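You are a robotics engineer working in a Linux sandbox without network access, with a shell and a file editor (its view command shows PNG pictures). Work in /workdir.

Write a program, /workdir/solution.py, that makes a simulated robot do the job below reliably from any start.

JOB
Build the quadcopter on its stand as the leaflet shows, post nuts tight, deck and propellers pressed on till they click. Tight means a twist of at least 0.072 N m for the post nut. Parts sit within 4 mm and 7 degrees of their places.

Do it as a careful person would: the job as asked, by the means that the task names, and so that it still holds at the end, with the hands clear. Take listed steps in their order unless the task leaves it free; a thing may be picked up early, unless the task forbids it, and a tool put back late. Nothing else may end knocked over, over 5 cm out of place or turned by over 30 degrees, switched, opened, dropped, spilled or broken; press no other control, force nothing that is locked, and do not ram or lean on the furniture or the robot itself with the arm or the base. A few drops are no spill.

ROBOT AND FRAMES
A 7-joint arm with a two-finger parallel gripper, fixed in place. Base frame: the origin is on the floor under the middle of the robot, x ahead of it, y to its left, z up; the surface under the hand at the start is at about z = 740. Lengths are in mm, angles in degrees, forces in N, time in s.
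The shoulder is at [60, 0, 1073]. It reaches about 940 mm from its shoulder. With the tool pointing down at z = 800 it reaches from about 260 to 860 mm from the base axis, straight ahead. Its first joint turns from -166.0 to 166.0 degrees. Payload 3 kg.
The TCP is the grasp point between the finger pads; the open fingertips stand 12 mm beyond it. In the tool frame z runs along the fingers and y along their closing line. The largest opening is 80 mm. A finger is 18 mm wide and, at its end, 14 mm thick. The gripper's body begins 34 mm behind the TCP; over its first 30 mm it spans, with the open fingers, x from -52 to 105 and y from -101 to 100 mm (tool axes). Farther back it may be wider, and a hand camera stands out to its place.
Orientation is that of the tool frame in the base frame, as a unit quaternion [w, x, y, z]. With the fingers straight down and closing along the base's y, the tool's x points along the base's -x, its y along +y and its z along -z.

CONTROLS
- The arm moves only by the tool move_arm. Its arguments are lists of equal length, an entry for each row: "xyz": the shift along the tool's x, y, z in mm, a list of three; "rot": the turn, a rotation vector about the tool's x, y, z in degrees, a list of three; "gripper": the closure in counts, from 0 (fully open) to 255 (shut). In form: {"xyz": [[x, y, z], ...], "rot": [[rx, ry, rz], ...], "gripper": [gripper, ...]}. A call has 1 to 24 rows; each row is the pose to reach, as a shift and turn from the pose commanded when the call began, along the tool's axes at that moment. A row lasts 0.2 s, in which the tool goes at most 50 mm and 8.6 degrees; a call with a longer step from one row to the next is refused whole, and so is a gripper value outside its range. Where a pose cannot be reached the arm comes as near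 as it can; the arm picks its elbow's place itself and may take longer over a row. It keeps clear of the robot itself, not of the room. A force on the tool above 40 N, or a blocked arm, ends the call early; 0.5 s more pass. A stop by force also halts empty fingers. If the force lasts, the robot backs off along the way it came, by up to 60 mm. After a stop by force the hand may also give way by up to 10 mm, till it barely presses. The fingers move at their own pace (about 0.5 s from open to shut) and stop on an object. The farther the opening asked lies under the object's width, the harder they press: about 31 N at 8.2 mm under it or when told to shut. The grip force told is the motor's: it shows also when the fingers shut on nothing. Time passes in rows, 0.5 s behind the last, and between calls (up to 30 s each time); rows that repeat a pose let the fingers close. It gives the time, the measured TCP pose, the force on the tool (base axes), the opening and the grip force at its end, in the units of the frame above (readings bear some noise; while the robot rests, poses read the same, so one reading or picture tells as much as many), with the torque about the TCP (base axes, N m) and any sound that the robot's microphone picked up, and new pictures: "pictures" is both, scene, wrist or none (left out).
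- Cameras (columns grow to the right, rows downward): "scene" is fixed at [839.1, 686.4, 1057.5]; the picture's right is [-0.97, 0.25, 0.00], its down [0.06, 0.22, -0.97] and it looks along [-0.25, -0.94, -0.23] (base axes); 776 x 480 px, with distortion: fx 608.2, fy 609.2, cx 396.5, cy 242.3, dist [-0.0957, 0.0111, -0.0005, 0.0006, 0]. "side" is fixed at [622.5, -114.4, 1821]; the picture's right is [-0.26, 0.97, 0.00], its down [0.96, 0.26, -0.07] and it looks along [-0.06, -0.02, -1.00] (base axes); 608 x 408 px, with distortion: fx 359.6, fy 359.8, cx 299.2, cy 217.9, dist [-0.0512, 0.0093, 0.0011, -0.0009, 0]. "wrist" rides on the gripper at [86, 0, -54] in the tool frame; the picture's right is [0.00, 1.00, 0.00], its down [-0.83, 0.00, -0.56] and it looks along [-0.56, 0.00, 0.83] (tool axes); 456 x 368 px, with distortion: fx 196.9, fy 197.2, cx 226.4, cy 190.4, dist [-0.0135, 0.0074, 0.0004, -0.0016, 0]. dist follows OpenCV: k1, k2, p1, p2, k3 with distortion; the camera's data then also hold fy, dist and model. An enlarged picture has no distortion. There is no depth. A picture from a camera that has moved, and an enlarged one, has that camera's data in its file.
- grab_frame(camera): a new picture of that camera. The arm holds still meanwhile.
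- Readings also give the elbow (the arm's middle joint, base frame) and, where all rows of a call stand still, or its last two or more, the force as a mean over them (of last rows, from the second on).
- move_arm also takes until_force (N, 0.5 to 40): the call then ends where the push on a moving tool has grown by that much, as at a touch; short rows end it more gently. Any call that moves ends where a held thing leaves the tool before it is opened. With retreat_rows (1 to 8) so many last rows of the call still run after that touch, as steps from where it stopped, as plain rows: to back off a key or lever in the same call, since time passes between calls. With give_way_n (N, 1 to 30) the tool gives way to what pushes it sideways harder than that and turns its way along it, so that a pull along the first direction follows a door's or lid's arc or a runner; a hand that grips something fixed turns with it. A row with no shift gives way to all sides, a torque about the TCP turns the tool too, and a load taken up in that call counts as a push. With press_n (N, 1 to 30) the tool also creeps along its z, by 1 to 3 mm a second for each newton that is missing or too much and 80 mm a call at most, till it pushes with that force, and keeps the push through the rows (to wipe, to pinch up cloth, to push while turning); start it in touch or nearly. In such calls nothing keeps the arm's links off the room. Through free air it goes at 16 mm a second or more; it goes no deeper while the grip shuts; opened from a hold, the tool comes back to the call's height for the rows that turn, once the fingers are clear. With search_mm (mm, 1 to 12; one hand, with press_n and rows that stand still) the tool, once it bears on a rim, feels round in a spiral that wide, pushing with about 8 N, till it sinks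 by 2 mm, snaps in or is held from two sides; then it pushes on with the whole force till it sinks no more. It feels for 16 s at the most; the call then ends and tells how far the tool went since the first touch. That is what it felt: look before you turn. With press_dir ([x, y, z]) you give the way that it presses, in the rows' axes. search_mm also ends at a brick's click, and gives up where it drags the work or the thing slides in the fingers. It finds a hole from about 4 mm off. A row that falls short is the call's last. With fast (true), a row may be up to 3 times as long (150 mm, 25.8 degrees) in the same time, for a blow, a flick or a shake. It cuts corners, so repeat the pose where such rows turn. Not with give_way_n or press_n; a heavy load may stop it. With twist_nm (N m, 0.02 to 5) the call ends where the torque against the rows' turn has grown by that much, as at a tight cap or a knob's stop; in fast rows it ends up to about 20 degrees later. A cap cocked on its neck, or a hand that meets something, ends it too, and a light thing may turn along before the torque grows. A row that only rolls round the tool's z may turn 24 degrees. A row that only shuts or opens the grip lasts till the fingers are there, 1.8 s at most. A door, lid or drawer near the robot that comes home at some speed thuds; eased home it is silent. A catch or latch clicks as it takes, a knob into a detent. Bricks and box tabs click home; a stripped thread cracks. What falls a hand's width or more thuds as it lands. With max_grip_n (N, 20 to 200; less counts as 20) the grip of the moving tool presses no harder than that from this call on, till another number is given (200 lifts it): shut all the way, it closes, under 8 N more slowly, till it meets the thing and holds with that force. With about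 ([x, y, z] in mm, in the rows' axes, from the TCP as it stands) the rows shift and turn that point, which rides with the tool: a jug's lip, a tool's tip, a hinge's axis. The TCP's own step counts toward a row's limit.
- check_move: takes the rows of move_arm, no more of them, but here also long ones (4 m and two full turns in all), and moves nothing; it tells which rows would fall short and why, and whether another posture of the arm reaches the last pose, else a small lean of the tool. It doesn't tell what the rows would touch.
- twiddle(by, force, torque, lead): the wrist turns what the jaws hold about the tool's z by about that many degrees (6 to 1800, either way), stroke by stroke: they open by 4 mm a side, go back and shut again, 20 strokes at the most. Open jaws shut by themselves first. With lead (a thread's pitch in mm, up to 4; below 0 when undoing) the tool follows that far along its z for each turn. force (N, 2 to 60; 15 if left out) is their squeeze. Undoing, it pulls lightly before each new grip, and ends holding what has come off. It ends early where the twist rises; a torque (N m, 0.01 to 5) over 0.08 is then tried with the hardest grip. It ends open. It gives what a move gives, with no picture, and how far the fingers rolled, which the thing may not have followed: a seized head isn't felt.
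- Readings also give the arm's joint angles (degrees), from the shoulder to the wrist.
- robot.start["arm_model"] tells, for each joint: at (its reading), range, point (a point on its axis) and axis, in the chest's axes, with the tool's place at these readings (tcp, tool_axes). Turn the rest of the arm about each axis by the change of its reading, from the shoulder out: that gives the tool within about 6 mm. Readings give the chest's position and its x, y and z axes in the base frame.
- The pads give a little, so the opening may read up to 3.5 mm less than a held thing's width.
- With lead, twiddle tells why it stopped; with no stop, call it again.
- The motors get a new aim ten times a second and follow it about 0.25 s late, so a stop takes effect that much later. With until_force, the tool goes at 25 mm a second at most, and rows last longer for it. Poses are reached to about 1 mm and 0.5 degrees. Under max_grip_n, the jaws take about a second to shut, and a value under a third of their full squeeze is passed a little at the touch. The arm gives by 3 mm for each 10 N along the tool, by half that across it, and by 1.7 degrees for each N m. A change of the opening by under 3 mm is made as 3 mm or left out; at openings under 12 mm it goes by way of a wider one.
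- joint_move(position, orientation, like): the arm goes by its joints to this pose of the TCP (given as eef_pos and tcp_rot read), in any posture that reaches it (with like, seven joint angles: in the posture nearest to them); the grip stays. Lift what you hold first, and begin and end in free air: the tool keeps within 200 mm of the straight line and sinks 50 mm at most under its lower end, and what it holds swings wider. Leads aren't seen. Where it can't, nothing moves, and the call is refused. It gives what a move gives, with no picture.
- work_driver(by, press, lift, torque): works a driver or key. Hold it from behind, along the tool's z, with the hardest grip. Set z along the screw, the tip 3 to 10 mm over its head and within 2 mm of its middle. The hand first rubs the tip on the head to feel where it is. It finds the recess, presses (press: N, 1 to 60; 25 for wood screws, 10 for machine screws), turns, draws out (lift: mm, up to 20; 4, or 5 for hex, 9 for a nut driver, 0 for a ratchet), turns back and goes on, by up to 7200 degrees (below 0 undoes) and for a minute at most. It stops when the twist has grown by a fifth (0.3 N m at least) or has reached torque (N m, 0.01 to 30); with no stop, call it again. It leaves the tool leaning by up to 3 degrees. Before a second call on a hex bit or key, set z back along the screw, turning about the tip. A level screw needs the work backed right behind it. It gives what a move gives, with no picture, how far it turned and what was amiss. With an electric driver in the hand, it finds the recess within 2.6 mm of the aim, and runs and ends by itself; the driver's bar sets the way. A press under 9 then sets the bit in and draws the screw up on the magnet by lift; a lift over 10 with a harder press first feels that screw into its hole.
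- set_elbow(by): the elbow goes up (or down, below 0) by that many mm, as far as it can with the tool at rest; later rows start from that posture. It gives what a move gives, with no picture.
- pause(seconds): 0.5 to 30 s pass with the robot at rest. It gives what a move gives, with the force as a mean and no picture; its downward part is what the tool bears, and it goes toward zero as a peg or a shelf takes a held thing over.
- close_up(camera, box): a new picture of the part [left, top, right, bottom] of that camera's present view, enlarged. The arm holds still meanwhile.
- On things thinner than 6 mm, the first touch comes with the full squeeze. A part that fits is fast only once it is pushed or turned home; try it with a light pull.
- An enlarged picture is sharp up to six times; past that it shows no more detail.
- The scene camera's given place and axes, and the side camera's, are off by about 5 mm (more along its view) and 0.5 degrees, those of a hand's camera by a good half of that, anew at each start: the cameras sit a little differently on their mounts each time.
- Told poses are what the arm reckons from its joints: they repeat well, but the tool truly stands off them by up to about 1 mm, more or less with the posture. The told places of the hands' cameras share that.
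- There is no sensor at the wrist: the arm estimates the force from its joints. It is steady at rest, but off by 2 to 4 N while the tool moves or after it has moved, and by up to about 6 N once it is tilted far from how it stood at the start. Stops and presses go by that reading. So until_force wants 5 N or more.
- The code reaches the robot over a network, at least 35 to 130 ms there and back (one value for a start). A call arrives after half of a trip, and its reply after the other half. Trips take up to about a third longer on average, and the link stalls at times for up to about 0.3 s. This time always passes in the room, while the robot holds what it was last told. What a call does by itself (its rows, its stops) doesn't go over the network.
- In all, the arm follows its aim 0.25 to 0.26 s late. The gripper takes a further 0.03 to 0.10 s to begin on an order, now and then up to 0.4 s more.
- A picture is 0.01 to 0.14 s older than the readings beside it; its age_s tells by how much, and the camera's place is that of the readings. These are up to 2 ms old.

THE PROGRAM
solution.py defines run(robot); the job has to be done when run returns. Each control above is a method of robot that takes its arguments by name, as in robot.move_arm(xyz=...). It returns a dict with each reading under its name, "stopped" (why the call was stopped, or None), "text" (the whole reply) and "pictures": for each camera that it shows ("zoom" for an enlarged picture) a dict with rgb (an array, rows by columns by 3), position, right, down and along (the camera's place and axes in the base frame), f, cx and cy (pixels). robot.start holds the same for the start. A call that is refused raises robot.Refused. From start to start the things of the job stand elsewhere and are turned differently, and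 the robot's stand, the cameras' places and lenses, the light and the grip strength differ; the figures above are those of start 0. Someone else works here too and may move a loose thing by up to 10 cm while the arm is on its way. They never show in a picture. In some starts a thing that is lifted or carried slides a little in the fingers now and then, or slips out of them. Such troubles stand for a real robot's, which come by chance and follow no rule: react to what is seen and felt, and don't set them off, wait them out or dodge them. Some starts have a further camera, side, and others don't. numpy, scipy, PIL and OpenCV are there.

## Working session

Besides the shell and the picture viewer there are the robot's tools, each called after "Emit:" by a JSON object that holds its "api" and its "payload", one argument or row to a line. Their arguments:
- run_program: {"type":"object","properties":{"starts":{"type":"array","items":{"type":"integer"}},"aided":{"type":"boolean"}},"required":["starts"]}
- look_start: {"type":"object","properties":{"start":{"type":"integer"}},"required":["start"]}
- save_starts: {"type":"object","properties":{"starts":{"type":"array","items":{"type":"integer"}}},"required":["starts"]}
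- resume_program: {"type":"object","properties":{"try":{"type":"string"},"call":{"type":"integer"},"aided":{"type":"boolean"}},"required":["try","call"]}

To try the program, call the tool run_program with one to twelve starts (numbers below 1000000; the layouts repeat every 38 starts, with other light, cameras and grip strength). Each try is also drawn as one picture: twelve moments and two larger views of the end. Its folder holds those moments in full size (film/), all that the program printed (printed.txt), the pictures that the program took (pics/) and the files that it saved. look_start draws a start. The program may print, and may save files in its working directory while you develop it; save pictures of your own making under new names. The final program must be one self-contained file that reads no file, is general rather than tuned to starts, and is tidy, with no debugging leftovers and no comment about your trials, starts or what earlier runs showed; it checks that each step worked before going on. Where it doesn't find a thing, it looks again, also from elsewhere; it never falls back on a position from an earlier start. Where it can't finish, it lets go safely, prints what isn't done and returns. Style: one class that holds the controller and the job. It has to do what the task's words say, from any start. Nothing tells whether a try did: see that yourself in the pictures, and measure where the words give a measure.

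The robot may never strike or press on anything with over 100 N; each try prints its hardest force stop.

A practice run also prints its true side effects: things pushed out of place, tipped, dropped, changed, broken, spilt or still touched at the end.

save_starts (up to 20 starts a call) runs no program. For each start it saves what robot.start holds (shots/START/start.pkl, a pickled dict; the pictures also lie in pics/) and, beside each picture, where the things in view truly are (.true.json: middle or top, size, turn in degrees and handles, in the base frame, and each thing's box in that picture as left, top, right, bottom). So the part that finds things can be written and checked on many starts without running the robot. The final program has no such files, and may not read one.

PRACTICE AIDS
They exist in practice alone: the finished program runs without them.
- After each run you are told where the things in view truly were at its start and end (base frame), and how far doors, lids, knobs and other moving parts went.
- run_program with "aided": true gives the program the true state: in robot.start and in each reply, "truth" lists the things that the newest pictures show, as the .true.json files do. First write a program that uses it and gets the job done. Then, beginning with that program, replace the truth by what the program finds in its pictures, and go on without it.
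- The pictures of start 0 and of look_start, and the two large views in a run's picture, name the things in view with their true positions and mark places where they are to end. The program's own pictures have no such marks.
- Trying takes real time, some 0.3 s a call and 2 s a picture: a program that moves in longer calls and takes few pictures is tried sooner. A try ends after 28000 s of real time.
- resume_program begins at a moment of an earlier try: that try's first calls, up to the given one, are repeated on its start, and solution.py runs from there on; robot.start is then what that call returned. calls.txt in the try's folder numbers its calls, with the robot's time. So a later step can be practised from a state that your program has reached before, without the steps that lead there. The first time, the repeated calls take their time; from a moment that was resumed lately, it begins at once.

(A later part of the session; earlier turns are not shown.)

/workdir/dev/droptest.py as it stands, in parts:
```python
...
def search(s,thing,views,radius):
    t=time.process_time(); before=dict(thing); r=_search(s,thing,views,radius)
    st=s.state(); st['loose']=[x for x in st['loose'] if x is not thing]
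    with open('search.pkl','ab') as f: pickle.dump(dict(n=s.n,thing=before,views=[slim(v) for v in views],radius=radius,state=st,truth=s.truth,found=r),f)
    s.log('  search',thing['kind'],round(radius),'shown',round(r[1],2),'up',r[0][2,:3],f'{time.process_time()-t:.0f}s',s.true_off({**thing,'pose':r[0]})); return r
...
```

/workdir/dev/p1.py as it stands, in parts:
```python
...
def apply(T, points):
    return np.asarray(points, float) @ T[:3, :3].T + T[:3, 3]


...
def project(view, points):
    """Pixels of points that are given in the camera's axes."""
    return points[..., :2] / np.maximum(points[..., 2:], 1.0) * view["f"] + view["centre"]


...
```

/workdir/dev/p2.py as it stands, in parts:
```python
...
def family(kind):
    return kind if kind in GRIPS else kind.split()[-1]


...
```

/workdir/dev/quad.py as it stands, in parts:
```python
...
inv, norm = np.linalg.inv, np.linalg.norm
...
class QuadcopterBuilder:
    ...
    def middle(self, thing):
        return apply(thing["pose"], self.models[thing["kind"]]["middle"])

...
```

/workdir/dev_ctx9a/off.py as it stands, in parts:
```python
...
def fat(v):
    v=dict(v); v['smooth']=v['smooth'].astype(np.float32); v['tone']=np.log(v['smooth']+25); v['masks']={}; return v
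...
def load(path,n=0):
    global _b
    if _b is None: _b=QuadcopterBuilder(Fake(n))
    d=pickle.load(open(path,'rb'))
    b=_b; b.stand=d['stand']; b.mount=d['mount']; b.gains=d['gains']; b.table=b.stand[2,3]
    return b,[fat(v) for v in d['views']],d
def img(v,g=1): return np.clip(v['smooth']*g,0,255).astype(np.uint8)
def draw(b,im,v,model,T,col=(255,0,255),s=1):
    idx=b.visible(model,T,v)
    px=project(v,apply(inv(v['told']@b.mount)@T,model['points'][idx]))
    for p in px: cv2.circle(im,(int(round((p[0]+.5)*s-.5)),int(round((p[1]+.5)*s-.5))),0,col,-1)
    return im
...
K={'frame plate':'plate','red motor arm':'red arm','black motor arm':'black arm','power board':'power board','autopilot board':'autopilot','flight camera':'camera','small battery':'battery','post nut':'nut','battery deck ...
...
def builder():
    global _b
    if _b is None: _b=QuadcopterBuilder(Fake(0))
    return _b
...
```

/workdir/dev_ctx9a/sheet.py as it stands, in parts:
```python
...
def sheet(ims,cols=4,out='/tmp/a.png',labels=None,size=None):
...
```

Emit:
{"api": "run_program", "payload": {
  "starts": [96,97,98,99,100,101,102,103,104,105,106,107],
  "aided": true
}}

```text
start 96: the program ran to its end; ended at 1040 s after 660 calls; force stops 0; side effects: none; picture: runs/027_start96/film.png
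truly, at the start (base frame, mm): frame plate middle [665.0, 11.0, 749.0], turned -130.0 degrees; red motor arm middle [648.0, 183.0, 755.0], turned -53.0 degrees; red motor arm middle [408.0, -33.0, 755.0], turned 55.0 degrees; black motor arm middle [574.0, 126.0, 755.0], turned 93.0 degrees; black motor arm middle [674.0, -118.0, 755.0], turned 127.0 degrees; power board middle [395.0, -326.0, 752.0], turned -129.0 degrees; autopilot board middle [350.0, -390.0, 753.0], turned -47.0 degrees; flight camera middle [458.0, -446.0, 751.0], turned -88.0 degrees; small battery middle [480.0, -539.0, 753.0], turned 79.0 degrees; post nut middle [582.0, -298.0, 747.0], turned -147.0 degrees; post nut middle [343.0, -244.0, 747.0], turned -37.0 degrees; post nut middle [429.0, -267.0, 747.0], turned 18.0 degrees; post nut middle [294.0, -199.0, 747.0], turned -93.0 degrees; battery deck middle [334.0, -492.0, 748.0], turned -150.0 degrees; orange propeller middle [345.0, -170.0, 747.0], turned -48.0 degrees; white propeller middle [206.0, -234.0, 747.0], turned 45.0 degrees
truly, at the end (base frame, mm): frame plate middle [674.0, 27.0, 749.0], turned -118.0 degrees; red motor arm middle [648.0, 183.0, 755.0], turned -53.0 degrees; red motor arm middle [493.0, 72.0, 755.0], turned 25.0 degrees; black motor arm middle [574.0, 126.0, 755.0], turned 93.0 degrees; black motor arm middle [706.0, -166.0, 755.0], turned 22.0 degrees; power board middle [395.0, -326.0, 752.0], turned -129.0 degrees; autopilot board middle [350.0, -390.0, 753.0], turned -47.0 degrees; flight camera middle [413.0, -465.0, 751.0], turned 87.0 degrees; small battery middle [472.0, -483.0, 753.0], turned 78.0 degrees; post nut middle [582.0, -298.0, 747.0], turned -147.0 degrees; post nut middle [343.0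, -244.0, 747.0], turned -37.0 degrees; post nut middle [624.0, -245.0, 747.0], turned -10.0 degrees; post nut middle [294.0, -199.0, 747.0], turned -93.0 degrees; battery deck middle [742.0, 94.0, 748.0], turned 42.0 degrees; orange propeller middle [345.0, -170.0, 747.0], turned -48.0 degrees; white propeller middle [607.0, -42.0, 747.0], turned -3.0 degrees
0 plate/b 7*>0>ok; red arm/b 1*>0>ok; black a/b 0*>0>ok; camera/b 89>91>1>ok; white p/b 9*>0>ok; lying n/b 0*>0*>0>ok; battery/b X battery has moved; deck/b 8*>0>ok

start 97: the program ran to its end; ended at 1400 s after 870 calls; force stops 0; side effects: none; picture: runs/027_start97/film.png
truly, at the start (base frame, mm): frame plate middle [579.0, 506.0, 759.0], turned -3.0 degrees; red motor arm middle [335.0, 355.0, 755.0], turned -175.0 degrees; red motor arm middle [427.0, 504.0, 755.0], turned 162.0 degrees; black motor arm middle [601.0, 359.0, 755.0], turned -7.0 degrees; black motor arm middle [530.0, 602.0, 755.0], turned 4.0 degrees; power board middle [522.0, 51.0, 752.0], turned -89.0 degrees; autopilot board middle [506.0, -34.0, 753.0], turned 0.0 degrees; flight camera middle [585.0, -90.0, 751.0], turned 170.0 degrees; small battery middle [643.0, 126.0, 753.0], turned -165.0 degrees; post nut middle [307.0, 157.0, 747.0], turned -19.0 degrees; post nut middle [335.0, 51.0, 747.0], turned -167.0 degrees; post nut middle [573.0, 157.0, 748.0], turned 1.0 degrees; post nut middle [361.0, 128.0, 749.0], turned -63.0 degrees; battery deck middle [615.0, 18.0, 748.0], turned 172.0 degrees; orange propeller middle [360.0, -79.0, 747.0], turned -84.0 degrees; white propeller middle [281.0, -3.0, 747.0], turned -93.0 degrees
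truly, at the end (base frame, mm): frame plate middle [458.0, 235.0, 769.0], turned -90.0 degrees; red motor arm middle [335.0, 355.0, 755.0], turned -175.0 degrees; red motor arm middle [331.0, 461.0, 755.0], turned 126.0 degrees; black motor arm middle [601.0, 359.0, 755.0], turned -7.0 degrees; black motor arm middle [474.0, 431.0, 755.0], turned 30.0 degrees; power board middle [352.0, 214.0, 750.0], turned -171.0 degrees; autopilot board middle [336.0, 592.0, 743.0], turned 3.0 degrees; flight camera middle [585.0, -90.0, 751.0], turned 170.0 degrees; small battery middle [570.0, 412.0, 753.0], turned -104.0 degrees; post nut middle [307.0, 157.0, 747.0], turned -19.0 degrees; post nut middle [335.0, 51.0, 747.0], turned -167.0 degrees; post nut middle [359.0, 85.0, 754.0], turned 150.0 degrees; post nut middle [352.0, 129.0, 747.0], turned -156.0 degrees; battery deck middle [618.0, 95.0, 748.0], turned 171.0 degrees; orange propeller middle [360.0, -79.0, 747.0], turned -84.0 degrees; white propeller middle [281.0, -3.0, 747.0], turned -93.0 degrees
1 red arm/b 91*>0>ok; black a/b 17*>0>ok; autopil/b 180*>180>179>X fingers met something besi; battery/b 89>88>89>89>90>; orange /m 174>5>ok; nut/m 1>ok; deck/b 19*>0>ok; power b/b 14>ok

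start 98: the program ran to its end; ended at 967 s after 617 calls; force stops 0; side effects: none; picture: runs/027_start98/film.png
truly, at the start (base frame, mm): frame plate middle [625.0, 521.0, 749.0], turned -178.0 degrees; red motor arm middle [526.0, 544.0, 755.0], turned 64.0 degrees; red motor arm middle [340.0, 361.0, 755.0], turned 53.0 degrees; black motor arm middle [306.0, 559.0, 755.0], turned 33.0 degrees; black motor arm middle [494.0, 412.0, 755.0], turned 8.0 degrees; power board middle [521.0, 43.0, 752.0], turned -87.0 degrees; autopilot board middle [513.0, -35.0, 753.0], turned 0.0 degrees; flight camera middle [585.0, 213.0, 751.0], turned 127.0 degrees; small battery middle [679.0, -12.0, 753.0], turned -61.0 degrees; post nut middle [582.0, -62.0, 747.0], turned -14.0 degrees; post nut middle [400.0, -64.0, 747.0], turned 178.0 degrees; post nut middle [558.0, 116.0, 747.0], turned -95.0 degrees; post nut middle [489.0, -125.0, 747.0], turned -87.0 degrees; battery deck middle [632.0, 70.0, 748.0], turned -20.0 degrees; orange propeller middle [334.0, 111.0, 747.0], turned 95.0 degrees; white propeller middle [329.0, -47.0, 747.0], turned -97.0 degrees
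truly, at the end (base frame, mm): frame plate middle [457.0, 235.0, 769.0], turned -90.0 degrees; red motor arm middle [410.0, 187.0, 779.0], turned -135.0 degrees; red motor arm middle [575.0, 233.0, 755.0], turned 83.0 degrees; black motor arm middle [306.0, 559.0, 755.0], turned 33.0 degrees; black motor arm middle [491.0, 411.0, 755.0], turned 8.0 degrees; power board middle [521.0, 43.0, 752.0], turned -87.0 degrees; autopilot board middle [617.0, 46.0, 743.0], turned -71.0 degrees; flight camera middle [693.0, 161.0, 751.0], turned 4.0 degrees; small battery middle [409.0, 570.0, 753.0], turned 120.0 degrees; post nut middle [582.0, -62.0, 747.0], turned -14.0 degrees; post nut middle [400.0, -64.0, 747.0], turned 178.0 degrees; post nut middle [558.0, 116.0, 747.0], turned -95.0 degrees; post nut middle [298.0, 336.0, 747.0], turned 10.0 degrees; battery deck middle [346.0, 431.0, 748.0], turned -155.0 degrees; orange propeller middle [333.0, 111.0, 747.0], turned 98.0 degrees; white propeller middle [373.0, 262.0, 755.0], turned -146.0 degrees
2 black a/b X black arm slipped out of t; red arm/b 4>ok; lying n/m 0>ok; battery/b 91>89>X battery has moved; orange /b X orange propeller slipped o; white p/b X white propeller is not whe; deck/b 13*>0>ok; autopil/b 1*>1*>X autopilot slipped out of t

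start 99: the program ran to its end; ended at 1697 s after 1030 calls; force stops 3, the hardest at 40 N; side effects: none; picture: runs/027_start99/film.png
truly, at the start (base frame, mm): frame plate middle [634.0, -171.0, 749.0], turned 22.0 degrees; red motor arm middle [773.0, -45.0, 755.0], turned 113.0 degrees; red motor arm middle [545.0, 107.0, 755.0], turned 71.0 degrees; black motor arm middle [546.0, -16.0, 755.0], turned -136.0 degrees; black motor arm middle [653.0, -60.0, 755.0], turned -35.0 degrees; power board middle [368.0, -361.0, 752.0], turned -118.0 degrees; autopilot board middle [313.0, -427.0, 753.0], turned -43.0 degrees; flight camera middle [292.0, -197.0, 751.0], turned -29.0 degrees; small battery middle [501.0, -364.0, 753.0], turned -1.0 degrees; post nut middle [398.0, -14.0, 747.0], turned -26.0 degrees; post nut middle [327.0, -142.0, 747.0], turned -68.0 degrees; post nut middle [482.0, -5.0, 747.0], turned 173.0 degrees; post nut middle [161.0, -251.0, 747.0], turned 61.0 degrees; battery deck middle [441.0, -576.0, 748.0], turned -133.0 degrees; orange propeller middle [225.0, -286.0, 747.0], turned -132.0 degrees; white propeller middle [109.0, -337.0, 747.0], turned 50.0 degrees
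truly, at the end (base frame, mm): frame plate middle [454.0, -193.0, 769.0], turned -135.0 degrees; red motor arm middle [454.0, -126.0, 779.0], turned 89.0 degrees; red motor arm middle [387.0, -193.0, 779.0], turned -180.0 degrees; black motor arm middle [514.0, 94.0, 755.0], turned -149.0 degrees; black motor arm middle [653.0, -60.0, 755.0], turned -35.0 degrees; power board middle [275.0, -373.0, 742.0], turned -5.0 degrees; autopilot board middle [110.0, -339.0, 743.0], turned -28.0 degrees; flight camera middle [376.0, -303.0, 751.0], turned 1.0 degrees; small battery middle [500.0, -360.0, 753.0], turned 163.0 degrees; post nut middle [571.0, 37.0, 747.0], turned -172.0 degrees; post nut middle [327.0, -142.0, 747.0], turned -68.0 degrees; post nut middle [482.0, -5.0, 747.0], turned 173.0 degrees; post nut middle [161.0, -251.0, 747.0], turned 61.0 degrees; battery deck middle [441.0, -576.0, 748.0], turned -133.0 degrees; orange propeller middle [334.0, -272.0, 747.0], turned -11.0 degrees; white propeller middle [674.0, 48.0, 747.0], turned -118.0 degrees
3 black a/b 21*>0>ok; camera/b 0>ok; orange /b 180*>180*>179*>173>134>; white p/b 119*>87*>71*>34*>1>ok; autopil/b 180*>180*>179>180>179>; lying n/b 0*>0>ok; battery/m 1>ok; power b/m 0>ok

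start 100: the program ran to its end; ended at 1088 s after 746 calls; force stops 0; side effects: qd deck on the floor; picture: runs/027_start100/film.png
truly, at the start (base frame, mm): frame plate middle [250.0, 740.0, 749.0], turned 124.0 degrees; red motor arm middle [42.0, 538.0, 755.0], turned 137.0 degrees; red motor arm middle [-97.0, 698.0, 755.0], turned -129.0 degrees; black motor arm middle [29.0, 687.0, 755.0], turned 117.0 degrees; black motor arm middle [70.0, 779.0, 755.0], turned 108.0 degrees; power board middle [426.0, 438.0, 752.0], turned -45.0 degrees; autopilot board middle [493.0, 384.0, 753.0], turned 31.0 degrees; flight camera middle [359.0, 392.0, 751.0], turned -160.0 degrees; small battery middle [551.0, 426.0, 753.0], turned -148.0 degrees; post nut middle [406.0, 566.0, 747.0], turned 124.0 degrees; post nut middle [295.0, 259.0, 747.0], turned -106.0 degrees; post nut middle [104.0, 568.0, 747.0], turned -76.0 degrees; post nut middle [312.0, 349.0, 747.0], turned 170.0 degrees; battery deck middle [580.0, 312.0, 748.0], turned -58.0 degrees; orange propeller middle [418.0, 154.0, 747.0], turned 161.0 degrees; white propeller middle [194.0, 377.0, 747.0], turned 133.0 degrees
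truly, at the end (base frame, mm): frame plate middle [264.0, 526.0, 769.0], turned -45.0 degrees; red motor arm middle [196.0, 525.0, 779.0], turned -179.0 degrees; red motor arm middle [264.0, 458.0, 779.0], turned -90.0 degrees; black motor arm middle [332.0, 526.0, 779.0], turned 0.0 degrees; black motor arm middle [264.0, 593.0, 779.0], turned 90.0 degrees; power board middle [490.0, 561.0, 742.0], turned 100.0 degrees; autopilot board middle [588.0, 442.0, 743.0], turned -128.0 degrees; flight camera middle [445.0, 289.0, 754.0], turned -3.0 degrees; small battery middle [188.0, 433.0, 758.0], turned -50.0 degrees; post nut middle [406.0, 566.0, 747.0], turned 124.0 degrees; post nut middle [287.0, 236.0, 747.0], turned 117.0 degrees; post nut middle [104.0, 568.0, 747.0], turned -76.0 degrees; post nut middle [312.0, 349.0, 747.0], turned 170.0 degrees; battery deck middle [283.0, -12.0, 8.0], turned 99.0 degrees; orange propeller middle [43.0, 658.0, 747.0], turned -131.0 degrees; white propeller middle [194.0, 377.0, 747.0], turned 139.0 degrees
setback: the red arm slipped out of the fingers
5 lying n/m 1>ok; battery/b 9>ok; autopil/m 0>ok; power b/m X power board is not where i; camera/b X camera is not where it was; orange /m 180>179>180>0>ok; deck/m X deck is not where it was

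start 101: the program ran to its end; ended at 1406 s after 943 calls; force stops 1, the hardest at 40 N; side effects: none; picture: runs/027_start101/film.png
truly, at the start (base frame, mm): frame plate middle [588.0, 317.0, 749.0], turned -143.0 degrees; red motor arm middle [320.0, 266.0, 755.0], turned 96.0 degrees; red motor arm middle [420.0, 438.0, 755.0], turned 86.0 degrees; black motor arm middle [335.0, 444.0, 755.0], turned -50.0 degrees; black motor arm middle [631.0, 507.0, 755.0], turned -119.0 degrees; power board middle [512.0, -5.0, 752.0], turned -77.0 degrees; autopilot board middle [504.0, -94.0, 753.0], turned 0.0 degrees; flight camera middle [606.0, 60.0, 751.0], turned 53.0 degrees; small battery middle [694.0, -135.0, 753.0], turned -115.0 degrees; post nut middle [274.0, -81.0, 747.0], turned -20.0 degrees; post nut middle [654.0, 141.0, 747.0], turned -12.0 degrees; post nut middle [605.0, 135.0, 747.0], turned 59.0 degrees; post nut middle [653.0, -62.0, 747.0], turned 114.0 degrees; battery deck middle [593.0, -145.0, 748.0], turned -84.0 degrees; orange propeller middle [433.0, 27.0, 747.0], turned -100.0 degrees; white propeller middle [348.0, -53.0, 747.0], turned -81.0 degrees
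truly, at the end (base frame, mm): frame plate middle [459.0, 185.0, 769.0], turned -90.0 degrees; red motor arm middle [411.0, 137.0, 779.0], turned -135.0 degrees; red motor arm middle [411.0, 232.0, 779.0], turned 134.0 degrees; black motor arm middle [506.0, 137.0, 779.0], turned -45.0 degrees; black motor arm middle [506.0, 233.0, 779.0], turned 45.0 degrees; power board middle [459.0, 184.0, 771.0], turned -179.0 degrees; autopilot board middle [506.0, 540.0, 743.0], turned -107.0 degrees; flight camera middle [656.0, -23.0, 754.0], turned -149.0 degrees; small battery middle [670.0, 103.0, 753.0], turned 162.0 degrees; post nut middle [274.0, -81.0, 747.0], turned -20.0 degrees; post nut middle [411.0, 381.0, 747.0], turned 120.0 degrees; post nut middle [605.0, 135.0, 747.0], turned 59.0 degrees; post nut middle [653.0, -62.0, 747.0], turned 114.0 degrees; battery deck middle [587.0, -162.0, 748.0], turned 126.0 degrees; orange propeller middle [426.0, 13.0, 747.0], turned -134.0 degrees; white propeller middle [348.0, -53.0, 747.0], turned -81.0 degrees
6 lying n/b 16*>0>ok; camera/m X camera is not where it was; white p/b 34*>0>ok; autopil/m 179>180>180>178>180>; orange /b 145*>32*>0>ok; deck/b 20*>0>ok; battery/m X battery slipped out of the

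start 102: the program ran to its end; ended at 794 s after 503 calls; force stops 0; side effects: qd plate on the floor; picture: runs/027_start102/film.png
truly, at the start (base frame, mm): frame plate middle [669.0, 568.0, 749.0], turned -177.0 degrees; red motor arm middle [430.0, 527.0, 755.0], turned -102.0 degrees; red motor arm middle [322.0, 522.0, 755.0], turned -91.0 degrees; black motor arm middle [373.0, 539.0, 755.0], turned 91.0 degrees; black motor arm middle [552.0, 500.0, 755.0], turned 94.0 degrees; power board middle [505.0, 91.0, 752.0], turned -95.0 degrees; autopilot board middle [507.0, 14.0, 753.0], turned 1.0 degrees; flight camera middle [342.0, 123.0, 751.0], turned -32.0 degrees; small battery middle [695.0, -65.0, 753.0], turned 109.0 degrees; post nut middle [298.0, 321.0, 747.0], turned 19.0 degrees; post nut middle [648.0, 23.0, 747.0], turned 83.0 degrees; post nut middle [332.0, 252.0, 747.0], turned -52.0 degrees; post nut middle [405.0, -65.0, 747.0], turned -105.0 degrees; battery deck middle [591.0, -75.0, 748.0], turned 4.0 degrees; orange propeller middle [351.0, 21.0, 747.0], turned -93.0 degrees; white propeller middle [288.0, 5.0, 747.0], turned -95.0 degrees
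truly, at the end (base frame, mm): frame plate middle [356.0, 903.0, 9.0], turned 40.0 degrees; red motor arm middle [430.0, 527.0, 755.0], turned -102.0 degrees; red motor arm middle [279.0, 482.0, 755.0], turned -128.0 degrees; black motor arm middle [600.0, 84.0, 755.0], turned -132.0 degrees; black motor arm middle [552.0, 500.0, 755.0], turned 94.0 degrees; power board middle [434.0, 329.0, 760.0], turned 124.0 degrees; autopilot board middle [427.0, 663.0, 743.0], turned -53.0 degrees; flight camera middle [342.0, 123.0, 751.0], turned -32.0 degrees; small battery middle [695.0, -65.0, 753.0], turned 109.0 degrees; post nut middle [298.0, 321.0, 747.0], turned 19.0 degrees; post nut middle [648.0, 23.0, 747.0], turned 83.0 degrees; post nut middle [269.0, 643.0, 747.0], turned -37.0 degrees; post nut middle [405.0, -65.0, 747.0], turned -105.0 degrees; battery deck middle [552.0, -10.0, 754.0], turned 35.0 degrees; orange propeller middle [507.0, 295.0, 767.0], turned -142.0 degrees; white propeller middle [288.0, 5.0, 747.0], turned -95.0 degrees
0 black a/b 95*>0>ok; red arm/m 1>ok; plate/m X plate is not where it was; orange /b 90*>X fingers have no room at th; autopil/m 0>ok; power b/b 22*>X fingers did not get the po; deck/m 10>ok; lying n/m 1>ok

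start 103: the program ran to its end; ended at 944 s after 598 calls; force stops 0; side effects: none; picture: runs/027_start103/film.png
truly, at the start (base frame, mm): frame plate middle [184.0, 770.0, 757.0], turned 81.0 degrees; red motor arm middle [180.0, 447.0, 755.0], turned 133.0 degrees; red motor arm middle [48.0, 577.0, 755.0], turned -36.0 degrees; black motor arm middle [177.0, 597.0, 755.0], turned -125.0 degrees; black motor arm middle [272.0, 558.0, 755.0], turned 50.0 degrees; power board middle [504.0, 363.0, 752.0], turned -45.0 degrees; autopilot board middle [571.0, 304.0, 753.0], turned 43.0 degrees; flight camera middle [428.0, 571.0, 751.0], turned -165.0 degrees; small battery middle [604.0, 373.0, 753.0], turned 41.0 degrees; post nut middle [466.0, 509.0, 747.0], turned 44.0 degrees; post nut middle [263.0, 364.0, 747.0], turned 175.0 degrees; post nut middle [529.0, 104.0, 747.0], turned -54.0 degrees; post nut middle [405.0, 358.0, 747.0], turned -21.0 degrees; battery deck middle [606.0, 210.0, 748.0], turned -42.0 degrees; orange propeller middle [740.0, 371.0, 747.0], turned 149.0 degrees; white propeller middle [367.0, 253.0, 747.0], turned -68.0 degrees
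truly, at the end (base frame, mm): frame plate middle [335.0, 454.0, 769.0], turned -45.0 degrees; red motor arm middle [174.0, 731.0, 747.0], turned -130.0 degrees; red motor arm middle [48.0, 577.0, 755.0], turned -36.0 degrees; black motor arm middle [177.0, 597.0, 755.0], turned -125.0 degrees; black motor arm middle [104.0, 456.0, 755.0], turned 129.0 degrees; power board middle [271.0, 450.0, 770.0], turned -46.0 degrees; autopilot board middle [671.0, 297.0, 743.0], turned -173.0 degrees; flight camera middle [275.0, 627.0, 751.0], turned -93.0 degrees; small battery middle [445.0, 575.0, 753.0], turned 66.0 degrees; post nut middle [466.0, 509.0, 747.0], turned 44.0 degrees; post nut middle [264.0, 362.0, 747.0], turned -95.0 degrees; post nut middle [529.0, 104.0, 747.0], turned -54.0 degrees; post nut middle [405.0, 358.0, 747.0], turned -21.0 degrees; battery deck middle [49.0, 672.0, 748.0], turned 133.0 degrees; orange propeller middle [740.0, 371.0, 747.0], turned 149.0 degrees; white propeller middle [367.0, 253.0, 747.0], turned -68.0 degrees
1 red arm/m 135>X fingers met something besi; black a/b 92>0>ok; deck/b 1*>0>ok; autopil/b 14*>0>ok; camera/b 90*>0>ok; orange /m 0>ok; battery/b 0>ok; power b/b X power board is not where i

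start 104: the program ran to its end; ended at 1111 s after 723 calls; force stops 0; side effects: none; picture: runs/027_start104/film.png
truly, at the start (base frame, mm): frame plate middle [367.0, 643.0, 757.0], turned 141.0 degrees; red motor arm middle [302.0, 422.0, 755.0], turned -43.0 degrees; red motor arm middle [323.0, 527.0, 755.0], turned 139.0 degrees; black motor arm middle [179.0, 412.0, 755.0], turned -9.0 degrees; black motor arm middle [447.0, 487.0, 755.0], turned -122.0 degrees; power board middle [638.0, 227.0, 752.0], turned -50.0 degrees; autopilot board middle [715.0, 163.0, 753.0], turned 59.0 degrees; flight camera middle [526.0, 470.0, 751.0], turned 129.0 degrees; small battery middle [844.0, 142.0, 753.0], turned 113.0 degrees; post nut middle [688.0, 318.0, 747.0], turned -122.0 degrees; post nut middle [478.0, 107.0, 747.0], turned 13.0 degrees; post nut middle [568.0, 430.0, 747.0], turned -31.0 degrees; post nut middle [645.0, 361.0, 747.0], turned 109.0 degrees; battery deck middle [548.0, 180.0, 748.0], turned 165.0 degrees; orange propeller middle [423.0, 193.0, 747.0], turned -41.0 degrees; white propeller middle [612.0, 83.0, 747.0], turned -160.0 degrees
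truly, at the end (base frame, mm): frame plate middle [476.0, 314.0, 769.0], turned -45.0 degrees; red motor arm middle [476.0, 246.0, 779.0], turned -90.0 degrees; red motor arm middle [389.0, 459.0, 755.0], turned 101.0 degrees; black motor arm middle [179.0, 412.0, 755.0], turned -9.0 degrees; black motor arm middle [297.0, 452.0, 755.0], turned -61.0 degrees; power board middle [638.0, 227.0, 752.0], turned -50.0 degrees; autopilot board middle [247.0, 317.0, 743.0], turned 43.0 degrees; flight camera middle [266.0, 608.0, 751.0], turned 49.0 degrees; small battery middle [492.0, 569.0, 753.0], turned 3.0 degrees; post nut middle [690.0, 256.0, 747.0], turned -41.0 degrees; post nut middle [478.0, 107.0, 747.0], turned 13.0 degrees; post nut middle [568.0, 430.0, 747.0], turned -31.0 degrees; post nut middle [645.0, 361.0, 747.0], turned 109.0 degrees; battery deck middle [548.0, 180.0, 748.0], turned 165.0 degrees; orange propeller middle [180.0, 522.0, 747.0], turned 23.0 degrees; white propeller middle [612.0, 83.0, 747.0], turned -160.0 degrees
setback: the plate slipped out of the fingers
2 black a/m 1>ok; red arm/m 0>ok; white p/b 28*>2*>0>ok; autopil/b 27*>0>ok; lying n/b X lying nut has moved; battery/m 0>ok; orange /b 28*>0>ok; camera/m 89>1>ok

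start 105: the program ran to its end; ended at 1342 s after 894 calls; force stops 0; side effects: none; picture: runs/027_start105/film.png
truly, at the start (base frame, mm): frame plate middle [801.0, -173.0, 749.0], turned -115.0 degrees; red motor arm middle [544.0, -115.0, 755.0], turned -77.0 degrees; red motor arm middle [467.0, 65.0, 755.0], turned 71.0 degrees; black motor arm middle [566.0, 48.0, 755.0], turned 46.0 degrees; black motor arm middle [683.0, -74.0, 755.0], turned 5.0 degrees; power board middle [322.0, -399.0, 752.0], turned -140.0 degrees; autopilot board middle [268.0, -453.0, 753.0], turned -43.0 degrees; flight camera middle [413.0, -474.0, 751.0], turned -136.0 degrees; small battery middle [343.0, -678.0, 753.0], turned 137.0 degrees; post nut middle [129.0, -327.0, 747.0], turned -89.0 degrees; post nut middle [421.0, -62.0, 747.0], turned -96.0 degrees; post nut middle [460.0, -408.0, 747.0], turned 150.0 degrees; post nut middle [349.0, -65.0, 747.0], turned -110.0 degrees; battery deck middle [230.0, -548.0, 748.0], turned -174.0 degrees; orange propeller middle [268.0, -167.0, 747.0], turned -144.0 degrees; white propeller middle [105.0, -384.0, 747.0], turned 135.0 degrees
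truly, at the end (base frame, mm): frame plate middle [419.0, -228.0, 769.0], turned -135.0 degrees; red motor arm middle [352.0, -228.0, 779.0], turned -179.0 degrees; red motor arm middle [419.0, -160.0, 779.0], turned 91.0 degrees; black motor arm middle [566.0, 48.0, 755.0], turned 46.0 degrees; black motor arm middle [653.0, -11.0, 755.0], turned 174.0 degrees; power board middle [322.0, -399.0, 752.0], turned -140.0 degrees; autopilot board middle [625.0, -232.0, 743.0], turned -10.0 degrees; flight camera middle [399.0, -451.0, 751.0], turned -48.0 degrees; small battery middle [570.0, -305.0, 753.0], turned 19.0 degrees; post nut middle [512.0, -361.0, 747.0], turned 142.0 degrees; post nut middle [421.0, -62.0, 747.0], turned -96.0 degrees; post nut middle [460.0, -408.0, 747.0], turned 150.0 degrees; post nut middle [349.0, -65.0, 747.0], turned -110.0 degrees; battery deck middle [253.0, -554.0, 748.0], turned -162.0 degrees; orange propeller middle [354.0, -567.0, 748.0], turned -123.0 degrees; white propeller middle [105.0, -384.0, 747.0], turned 135.0 degrees
3 black a/m 0>ok; white p/b 4*>0>ok; orange /b 159*>169*>179>57>85>; autopil/b 0*>0>ok; deck/b 20*>0>ok; lying n/b 0*>0>ok; battery/b 100*>0>ok; camera/b 70*>0>ok

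start 106: the program ran to its end; ended at 1807 s after 1135 calls; force stops 1, the hardest at 40 N; side effects: none; picture: runs/027_start106/film.png
truly, at the start (base frame, mm): frame plate middle [145.0, 852.0, 757.0], turned -63.0 degrees; red motor arm middle [-41.0, 626.0, 755.0], turned 62.0 degrees; red motor arm middle [39.0, 753.0, 755.0], turned -1.0 degrees; black motor arm middle [158.0, 664.0, 755.0], turned 179.0 degrees; black motor arm middle [366.0, 655.0, 755.0], turned 123.0 degrees; power board middle [432.0, 431.0, 752.0], turned -44.0 degrees; autopilot board middle [486.0, 367.0, 753.0], turned 41.0 degrees; flight camera middle [476.0, 503.0, 751.0], turned -78.0 degrees; small battery middle [424.0, 573.0, 753.0], turned 149.0 degrees; post nut middle [53.0, 584.0, 747.0], turned -124.0 degrees; post nut middle [630.0, 496.0, 747.0], turned -120.0 degrees; post nut middle [304.0, 317.0, 747.0], turned 27.0 degrees; post nut middle [333.0, 400.0, 747.0], turned -167.0 degrees; battery deck middle [574.0, 352.0, 748.0], turned 140.0 degrees; orange propeller middle [246.0, 295.0, 747.0], turned -35.0 degrees; white propeller middle [407.0, 193.0, 747.0], turned -65.0 degrees
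truly, at the end (base frame, mm): frame plate middle [264.0, 525.0, 769.0], turned -45.0 degrees; red motor arm middle [195.0, 525.0, 779.0], turned -179.0 degrees; red motor arm middle [263.0, 458.0, 779.0], turned -90.0 degrees; black motor arm middle [264.0, 594.0, 779.0], turned 89.0 degrees; black motor arm middle [331.0, 525.0, 779.0], turned 0.0 degrees; power board middle [216.0, 618.0, 750.0], turned 137.0 degrees; autopilot board middle [473.0, 542.0, 743.0], turned 48.0 degrees; flight camera middle [532.0, 483.0, 751.0], turned 89.0 degrees; small battery middle [-61.0, 650.0, 753.0], turned 25.0 degrees; post nut middle [53.0, 584.0, 747.0], turned -124.0 degrees; post nut middle [630.0, 496.0, 747.0], turned -120.0 degrees; post nut middle [190.0, 562.0, 762.0], turned -169.0 degrees; post nut middle [333.0, 400.0, 747.0], turned -167.0 degrees; battery deck middle [577.0, 334.0, 748.0], turned -31.0 degrees; orange propeller middle [298.0, 253.0, 747.0], turned -139.0 degrees; white propeller middle [384.0, 201.0, 747.0], turned -10.0 degrees
setback: the black arm has moved
5 lying n/b X lying nut is not where it ; deck/m 1>ok; orange /m 95>97>94>96>83>; power b/m X power board slipped out of; battery/m 179>90>0>ok; white p/b 47*>20*>0>ok; camera/b 1*>0>ok; autopil/m 171>180>180>179>180>

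start 107: the program ran to its end; ended at 1413 s after 924 calls; force stops 0; side effects: none; picture: runs/027_start107/film.png
truly, at the start (base frame, mm): frame plate middle [649.0, 494.0, 749.0], turned 10.0 degrees; red motor arm middle [387.0, 492.0, 755.0], turned -87.0 degrees; red motor arm middle [326.0, 508.0, 755.0], turned 90.0 degrees; black motor arm middle [447.0, 386.0, 755.0], turned -13.0 degrees; black motor arm middle [462.0, 500.0, 755.0], turned -80.0 degrees; power board middle [519.0, 58.0, 752.0], turned -103.0 degrees; autopilot board middle [516.0, -44.0, 753.0], turned -7.0 degrees; flight camera middle [613.0, -65.0, 751.0], turned 138.0 degrees; small battery middle [648.0, 266.0, 753.0], turned 106.0 degrees; post nut middle [300.0, 324.0, 747.0], turned 140.0 degrees; post nut middle [383.0, 123.0, 747.0], turned -22.0 degrees; post nut middle [669.0, -81.0, 747.0], turned 37.0 degrees; post nut middle [601.0, 165.0, 747.0], turned -111.0 degrees; battery deck middle [468.0, -130.0, 748.0], turned -103.0 degrees; orange propeller middle [444.0, -8.0, 747.0], turned -97.0 degrees; white propeller middle [345.0, 2.0, 747.0], turned 74.0 degrees
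truly, at the end (base frame, mm): frame plate middle [458.0, 235.0, 769.0], turned -90.0 degrees; red motor arm middle [411.0, 283.0, 779.0], turned 135.0 degrees; red motor arm middle [411.0, 187.0, 779.0], turned -135.0 degrees; black motor arm middle [506.0, 186.0, 779.0], turned -45.0 degrees; black motor arm middle [507.0, 283.0, 779.0], turned 45.0 degrees; power board middle [458.0, 235.0, 771.0], turned -179.0 degrees; autopilot board middle [455.0, 304.0, 751.0], turned -87.0 degrees; flight camera middle [378.0, 590.0, 751.0], turned 51.0 degrees; small battery middle [468.0, 293.0, 773.0], turned -94.0 degrees; post nut middle [300.0, 324.0, 747.0], turned 140.0 degrees; post nut middle [330.0, 431.0, 747.0], turned 125.0 degrees; post nut middle [669.0, -81.0, 747.0], turned 37.0 degrees; post nut middle [601.0, 165.0, 747.0], turned -111.0 degrees; battery deck middle [448.0, 387.0, 748.0], turned -175.0 degrees; orange propeller middle [446.0, 511.0, 747.0], turned -106.0 degrees; white propeller middle [314.0, 526.0, 747.0], turned 127.0 degrees
setback: the black arm slipped out of the fingers
6 deck/m 1>ok; lying n/b 1*>1*>0>ok; orange /b 22*>0>ok; white p/b 10*>0>ok; autopil/b 0*>X fingers have no room at th; camera/b 6*>1>ok; battery/b 1*>X battery slipped out of the
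```

```bash
cd /workdir; cp -r dev dev_ctx10a; cat > /tmp/d1.py <<'E'
import re,glob,sys
run=sys.argv[1]; pat=sys.argv[2]
for f in sorted(glob.glob(f'/workdir/runs/{run}_start*/log.txt')):
    txt=open(f).read(); n=f.split('start')[1].split('/')[0]
    for blk in txt.split('== DROP')[1:]:
        res=[l for l in blk.split('\n') if 'RESULT' in l]
        if not res or res[0].endswith('ok') or not re.search(pat,res[0]): continue
        print('#####',n,res[0])
        L=[l for l in blk.split('\n') if re.search('search|grasp|FAILED|DRAG|held|set down|left the',l)]
        for l in L[2:int(sys.argv[3])]: print('  ',re.sub(r' +',' ',l)[:150])
E
python3 /tmp/d1.py 027 'batt|camera' 14
```

```text
##### 100 [526 t731] RESULT camera/b X camera is not where it was
   [516 t711] search camera 135 shown 0.0 up [-0.88 -0.01 -0.48] 4s 
   [525 t726] search camera 32 shown 0.0 up [-0.97 0. -0.24] 4s 
   [525 t726] FAILED the camera is not where it was
##### 101 [424 t567] RESULT camera/m X camera is not where it was
   [414 t546] search camera 135 shown 0.77 up [1. 0.01 0.04] 4s TRUE [ 1.7 -0.4 -0.3] tilt 90
   [423 t562] search camera 32 shown 0.0 up [ 1. 0. -0.03] 4s TRUE [-1.3 0.5 -0.3] tilt 90
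   [423 t562] FAILED the camera is not where it was
##### 101 [943 t1406] RESULT battery/m X battery slipped out of the
   [940 t1402] STOP: the held thing left the tool; the commanded pose is now the measured one F [ 1.6 3. -2.4] w 0.0 at [-141.26 187.89 122.95] yaw -180.
   [941 t1404] FAILED the battery slipped out of the fingers
##### 107 [924 t1413] RESULT battery/b 1*>X battery slipped out of the
   [898 t1367] search battery 135 shown 0.98 up [-0. -0. 1.] 4s TRUE [ 0.5 0.7 -0.2] tilt 0
   [907 t1384] search battery 47 shown 0.84 up [0.01 0. 1. ] 4s TRUE [-0.2 0.9 -1.4] tilt 0
   [907 t1384] grasp battery grip [-0. 0. 22.] yaw -0 lean 0 w 26.2 o 36.20000000000016
   [919 t1406] held battery w 25.7 d [-0. 0.09 -0.17] dp [ 0.47 -0.05 0.01] fits 1 shown 0.78 o095 TRUE [ 1. -0.3 -1.2] tilt 0
   [921 t1409] STOP: the held thing left the tool; the commanded pose is now the measured one F [ 2.6 2.2 -1.3] w 0.0 at [-26.82 -54.69 100.19] yaw -180.
   [922 t1411] FAILED the battery slipped out of the fingers
##### 96 [587 t929] RESULT battery/b X battery has moved
##### 97 [627 t1014] RESULT battery/b 89>88>89>89>90>
   [427 t659] search battery 135 shown 0.96 up [-0.01 -0.02 -1. ] 4s TRUE [ 0.5 0.4 -0.9] tilt 180
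   [436 t675] search battery 47 shown 0.83 up [-0. -1. 0.02] 4s TRUE [ 0.2 0.8 -0.6] tilt 180
   [436 t675] grasp battery grip [-0. -4.33 21.5 ] yaw 90 lean 60 w 59.4 o 69.40000000000015
   [448 t697] held battery w 59.7 d [ 0.14 1.06 -0.01] dp [ 1.28 -0.21 -0.62] fits 43 shown 1.00 o032 TRUE [-0. 0.4 -0.1] tilt 180
   [455 t710] held battery w 59.7 d [ 0.02 -0.05 -0.05] dp [-0.01 -0.06 0.15] fits 1 shown 0.96 o033 TRUE [-0.2 0.3 -0.1] tilt 127
   [459 t720] set down battery [-160. -36. 0.] yaw 147.4 tilt 0.2
   [469 t733] search battery 135 shown 0.9 up [-0.01 -0.03 -1. ] 4s TRUE [-0.6 0.8 -0.3] tilt 90
   [478 t749] search battery 47 shown 0.84 up [0. 1. 0.03] 4s TRUE [ 0.6 -1.2 -1. ] tilt 90
   [478 t749] grasp battery grip [ 0. 4.83 20.29] yaw -90 lean 75 w 59.4 o 69.40000000000032
   [491 t772] held battery w 59.7 d [ 0.17 -1.73 -0.23] dp [ 0.2 -0.25 -0.03] fits 43 shown 0.85 o035 TRUE [ 0.3 0.6 -0.4] tilt 90
   [498 t784] held battery w 59.7 d [-0.12 0.04 0.25] dp [0.02 0.07 0.11] fits 1 shown 0.85 o036 TRUE [-0.3 1.1 -0.6] tilt 53
   [502 t793] set down battery [-160. -196. 0.] yaw -36.1 tilt 0.2
##### 98 [375 t568] RESULT battery/b 91>89>X battery has moved
   [318 t458] search battery 135 shown 0.88 up [ 0.01 -0. -1. ] 4s TRUE [ 0.1 1. -1. ] tilt 90
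   [327 t476] search battery 47 shown 0.87 up [-0.01 1. -0.02] 4s TRUE [ 0.4 -1.3 -0.3] tilt 90
   [327 t476] grasp battery grip [ 0. 12.56 22.36] yaw -90 lean 75 w 59.4 o 69.40000000000032
   [338 t498] held battery w 59.5 d [ 0.01 0.02 -0.03] dp [0.27 0.34 0.15] fits 1 shown 0.81 o031 TRUE [ 1.3 0.6 -1.2] tilt 90
   [345 t515] held battery w 59.5 d [-0.07 -0. 0.2 ] dp [-0.13 0.03 -0.01] fits 1 shown 0.76 o032 TRUE [ 1.4 -1.7 -1.8] tilt 50
   [349 t524] set down battery [ 0. -276. 0.] yaw 27.8 tilt 0.1
   [359 t538] search battery 135 shown 1.0 up [0.01 1. 0.01] 4s TRUE [ 0.9 -0.3 -0.8] tilt 90
   [368 t554] search battery 47 shown 0.88 up [ 0.01 -1. 0.02] 4s TRUE [-1.1 0.5 -0.1] tilt 90
   [368 t554] grasp battery grip [-0. -3.54 22.54] yaw 90 lean 45 w 59.4 o 69.40000000000032
   [373 t565] FAILED the battery has moved
```

```bash
cd /workdir; cat > dev/srch.py <<'E'
from off import *
import time,re
np.set_printoptions(precision=2,suppress=True,linewidth=200)
def samples(run='027'):
    for f in sorted(glob.glob(f'/workdir/runs/{run}_start*/search.pkl')):
        with open(f,'rb') as h:
            while True:
                try: d=pickle.load(h)
                except EOFError: break
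                d['start']=int(f.split('start')[1].split('/')[0]); yield d
def setup(d):
    b=builder(); b.__dict__.update(d['state']); return b,dict(d['thing']),[fat(v) for v in d['views']]
def true_of(b,d,T):
    kind=d['thing']['kind']; m=b.middle({'kind':kind,'pose':T})
    c=[x for x in d['truth'] or [] if K.get(x['name'])==kind]
    c=[x for x in c if all(norm(x['centre']-b.middle(o))>5 for o in b.loose+b.built if family(o['kind']).split()[-1]==family(kind))]
    if not c: return None
    x=min(c,key=lambda x:norm(x['centre']-m)); return x,norm(x['centre']-m)
def tilt(T): return np.degrees(np.arccos(np.clip(T[2,2],-1,1)))
def show(items,cols=6,scale=0.5):
    ims=[]
    for d,T in items:
        b,t,vs=setup(d)
        for v in vs:
            im=img(v,b.gains).copy()
            if T is not None: draw(b,im,v,b.models[t['kind']],T,(0,255,0))
            im=cv2.resize(im,None,fx=scale,fy=scale,interpolation=cv2.INTER_AREA); cv2.putText(im,f"{d['start']}:{d['n']}",(3,12),0,.4,(255,0,255),1); ims.append(im)
    sheet(ims,cols)
E
cat > /tmp/d2.py <<'E'
from srch import *
S=list(samples()); print(len(S)); print(S[0]['truth'][0])
for d in S:
    b,t,vs=setup(d); T,sh=d['found']; r=true_of(b,d,T)
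    bad = sh<0.6 or (r and (r[1]>3.5 and r[1]<140 or r[1]<=3.5 and abs(r[0]['tilt']-tilt(T))>12))
    if bad: print(d['start'],d['n'],t['kind'],round(d['radius']),'shown',round(sh,2),'tilt',round(tilt(T)),'true',r and (round(r[1],1),r[0]['tilt']))
E
dev/py /tmp/d2.py
```

```text
284
{'name': 'frame plate', 'centre': [264.0, 525.0, 769.0], 'size': [56.0, 124.0, 19.0], 'yaw': -45.0, 'tilt': 0, 'foot_top_z': [760.0, 779.0]}
100 473 power board 50 shown 0.0 tilt 0 true (np.float64(1.4), 0)
100 516 camera 135 shown 0.0 tilt 119 true (np.float64(295.4), 90)
100 525 camera 32 shown 0.0 tilt 104 true (np.float64(293.5), 90)
100 573 orange propeller 76 shown 0.95 tilt 180 true (np.float64(2.7), 0)
100 736 deck 135 shown 0.0 tilt 75 true (np.float64(812.3), 0)
100 745 deck 55 shown 0.0 tilt 149 true (np.float64(853.1), 0)
101 423 camera 32 shown 0.0 tilt 91 true (np.float64(1.4), 90)
101 783 orange propeller 76 shown 0.87 tilt 145 true (np.float64(1.9), 33)
101 800 orange propeller 135 shown 0.88 tilt 146 true (np.float64(1.5), 31)
101 878 deck 135 shown 0.81 tilt 162 true (np.float64(14.5), 21)
102 237 plate 135 shown 0.0 tilt 154 true (np.float64(819.8), 0)
102 246 plate 81 shown 0.0 tilt 165 true (np.float64(831.5), 0)
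102 441 deck 135 shown 0.86 tilt 171 true (np.float64(12.6), 10)
103 597 power board 50 shown 0.0 tilt 5 true (np.float64(1.1), 5)
106 346 nut 135 shown 0.0 tilt 80 true (np.float64(113.4), 0)
106 355 nut 29 shown 0.0 tilt 90 true (np.float64(161.9), 0)
106 441 orange propeller 135 shown 0.0 tilt 95 true (np.float64(1.3), 97)
106 467 orange propeller 135 shown 0.0 tilt 96 true (np.float64(1.3), 97)
106 492 orange propeller 135 shown 0.0 tilt 95 true (np.float64(0.7), 97)
106 518 orange propeller 135 shown 0.0 tilt 94 true (np.float64(1.4), 97)
106 544 orange propeller 135 shown 0.0 tilt 95 true (np.float64(1.0), 97)
106 553 orange propeller 76 shown 0.66 tilt 83 true (np.float64(0.8), 97)
106 637 battery 47 shown 0.87 tilt 179 true (np.float64(1.6), 90)
106 755 white propeller 135 shown 0.92 tilt 135 true (np.float64(1.4), 46)
107 280 black arm 135 shown 0.85 tilt 157 true (np.float64(27.5), 39)
96 232 black arm 135 shown 0.83 tilt 180 true (np.float64(26.4), 0)
97 436 battery 47 shown 0.83 tilt 89 true (np.float64(1.0), 180)
97 469 battery 135 shown 0.9 tilt 178 true (np.float64(1.0), 90)
97 595 battery 135 shown 0.99 tilt 179 true (np.float64(1.0), 90)
98 318 battery 135 shown 0.88 tilt 179 true (np.float64(1.4), 90)
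98 443 white propeller 135 shown 0.0 tilt 89 true (np.float64(2.6), 90)
98 452 white propeller 76 shown 0.0 tilt 90 true (np.float64(2.0), 90)
98 487 deck 135 shown 0.86 tilt 167 true (np.float64(13.1), 13)
99 541 white propeller 135 shown 0.0 tilt 89 true (np.float64(1.5), 90)
99 567 white propeller 135 shown 0.79 tilt 111 true (np.float64(1.7), 72)
99 593 white propeller 135 shown 0.86 tilt 147 true (np.float64(2.7), 35)
99 1021 power board 135 shown 0.0 tilt 1 true (np.float64(1.1), 0)
```

```bash
cd /workdir; cat > /tmp/d3.py <<'E'
from srch import *
S={(d['start'],d['n']):d for d in samples()}
for k,d in S.items():
    if d['radius']<100 and 'prop' in d['thing']['kind']:
        b,t,vs=setup(d); T,sh=d['found']; r=true_of(b,d,T)
        if r and r[1]<4: print(k,t['kind'][:2],round(tilt(T)),r[0]['tilt'],end=' | ')
ims=[]
def crop(k,half,i):
    d=S[k]; b,t,vs=setup(d); v=vs[i]; m=b.middle({**t,'pose':d['found'][0]}); L=apply(inv(v['told']@b.mount),m); p=project(v,L); s=half*v['f']/L[2]
    im=cv2.getRectSubPix(img(v,b.gains),(int(2*s),int(2*s)),tuple(map(float,p))); im=cv2.resize(im,(220,220),interpolation=cv2.INTER_CUBIC); cv2.putText(im,str(k),(3,12),0,.4,(255,0,255),1); return im
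for k,h in (((100,573),16),((101,783),16),((97,436),40),((97,478),40),((106,637),40),((98,368),40)):
    ims+=[crop(k,h,i) for i in range(3)]
sheet(ims,6)
E
dev/py /tmp/d3.py
```

```text
(100, 573) or 180 0 | (100, 612) or 179 180 | (100, 655) or 180 180 | (100, 697) or 0 0 | (101, 783) or 145 33 | (101, 809) or 32 31 | (102, 295) or 90 90 | (105, 370) or 159 160 | (105, 396) or 169 169 | (105, 442) or 179 180 | (105, 484) or 57 56 | (105, 510) or 85 85 | (106, 450) or 95 97 | (106, 476) or 97 97 | (106, 501) or 94 97 | (106, 527) or 96 97 | (106, 553) or 83 97 | (106, 764) wh 47 46 | (106, 789) wh 20 19 | (107, 642) or 22 21 | (107, 720) wh 10 10 | (96, 445) wh 9 9 | (98, 452) wh 90 90 | (99, 368) or 180 180 | (99, 394) or 180 180 | (99, 420) or 179 180 | (99, 446) or 173 174 | (99, 472) or 134 137 | (99, 524) wh 119 119 | (99, 550) wh 87 90 | (99, 576) wh 71 72 | (99, 602) wh 34 35 | (99, 642) wh 1 0 | 
```

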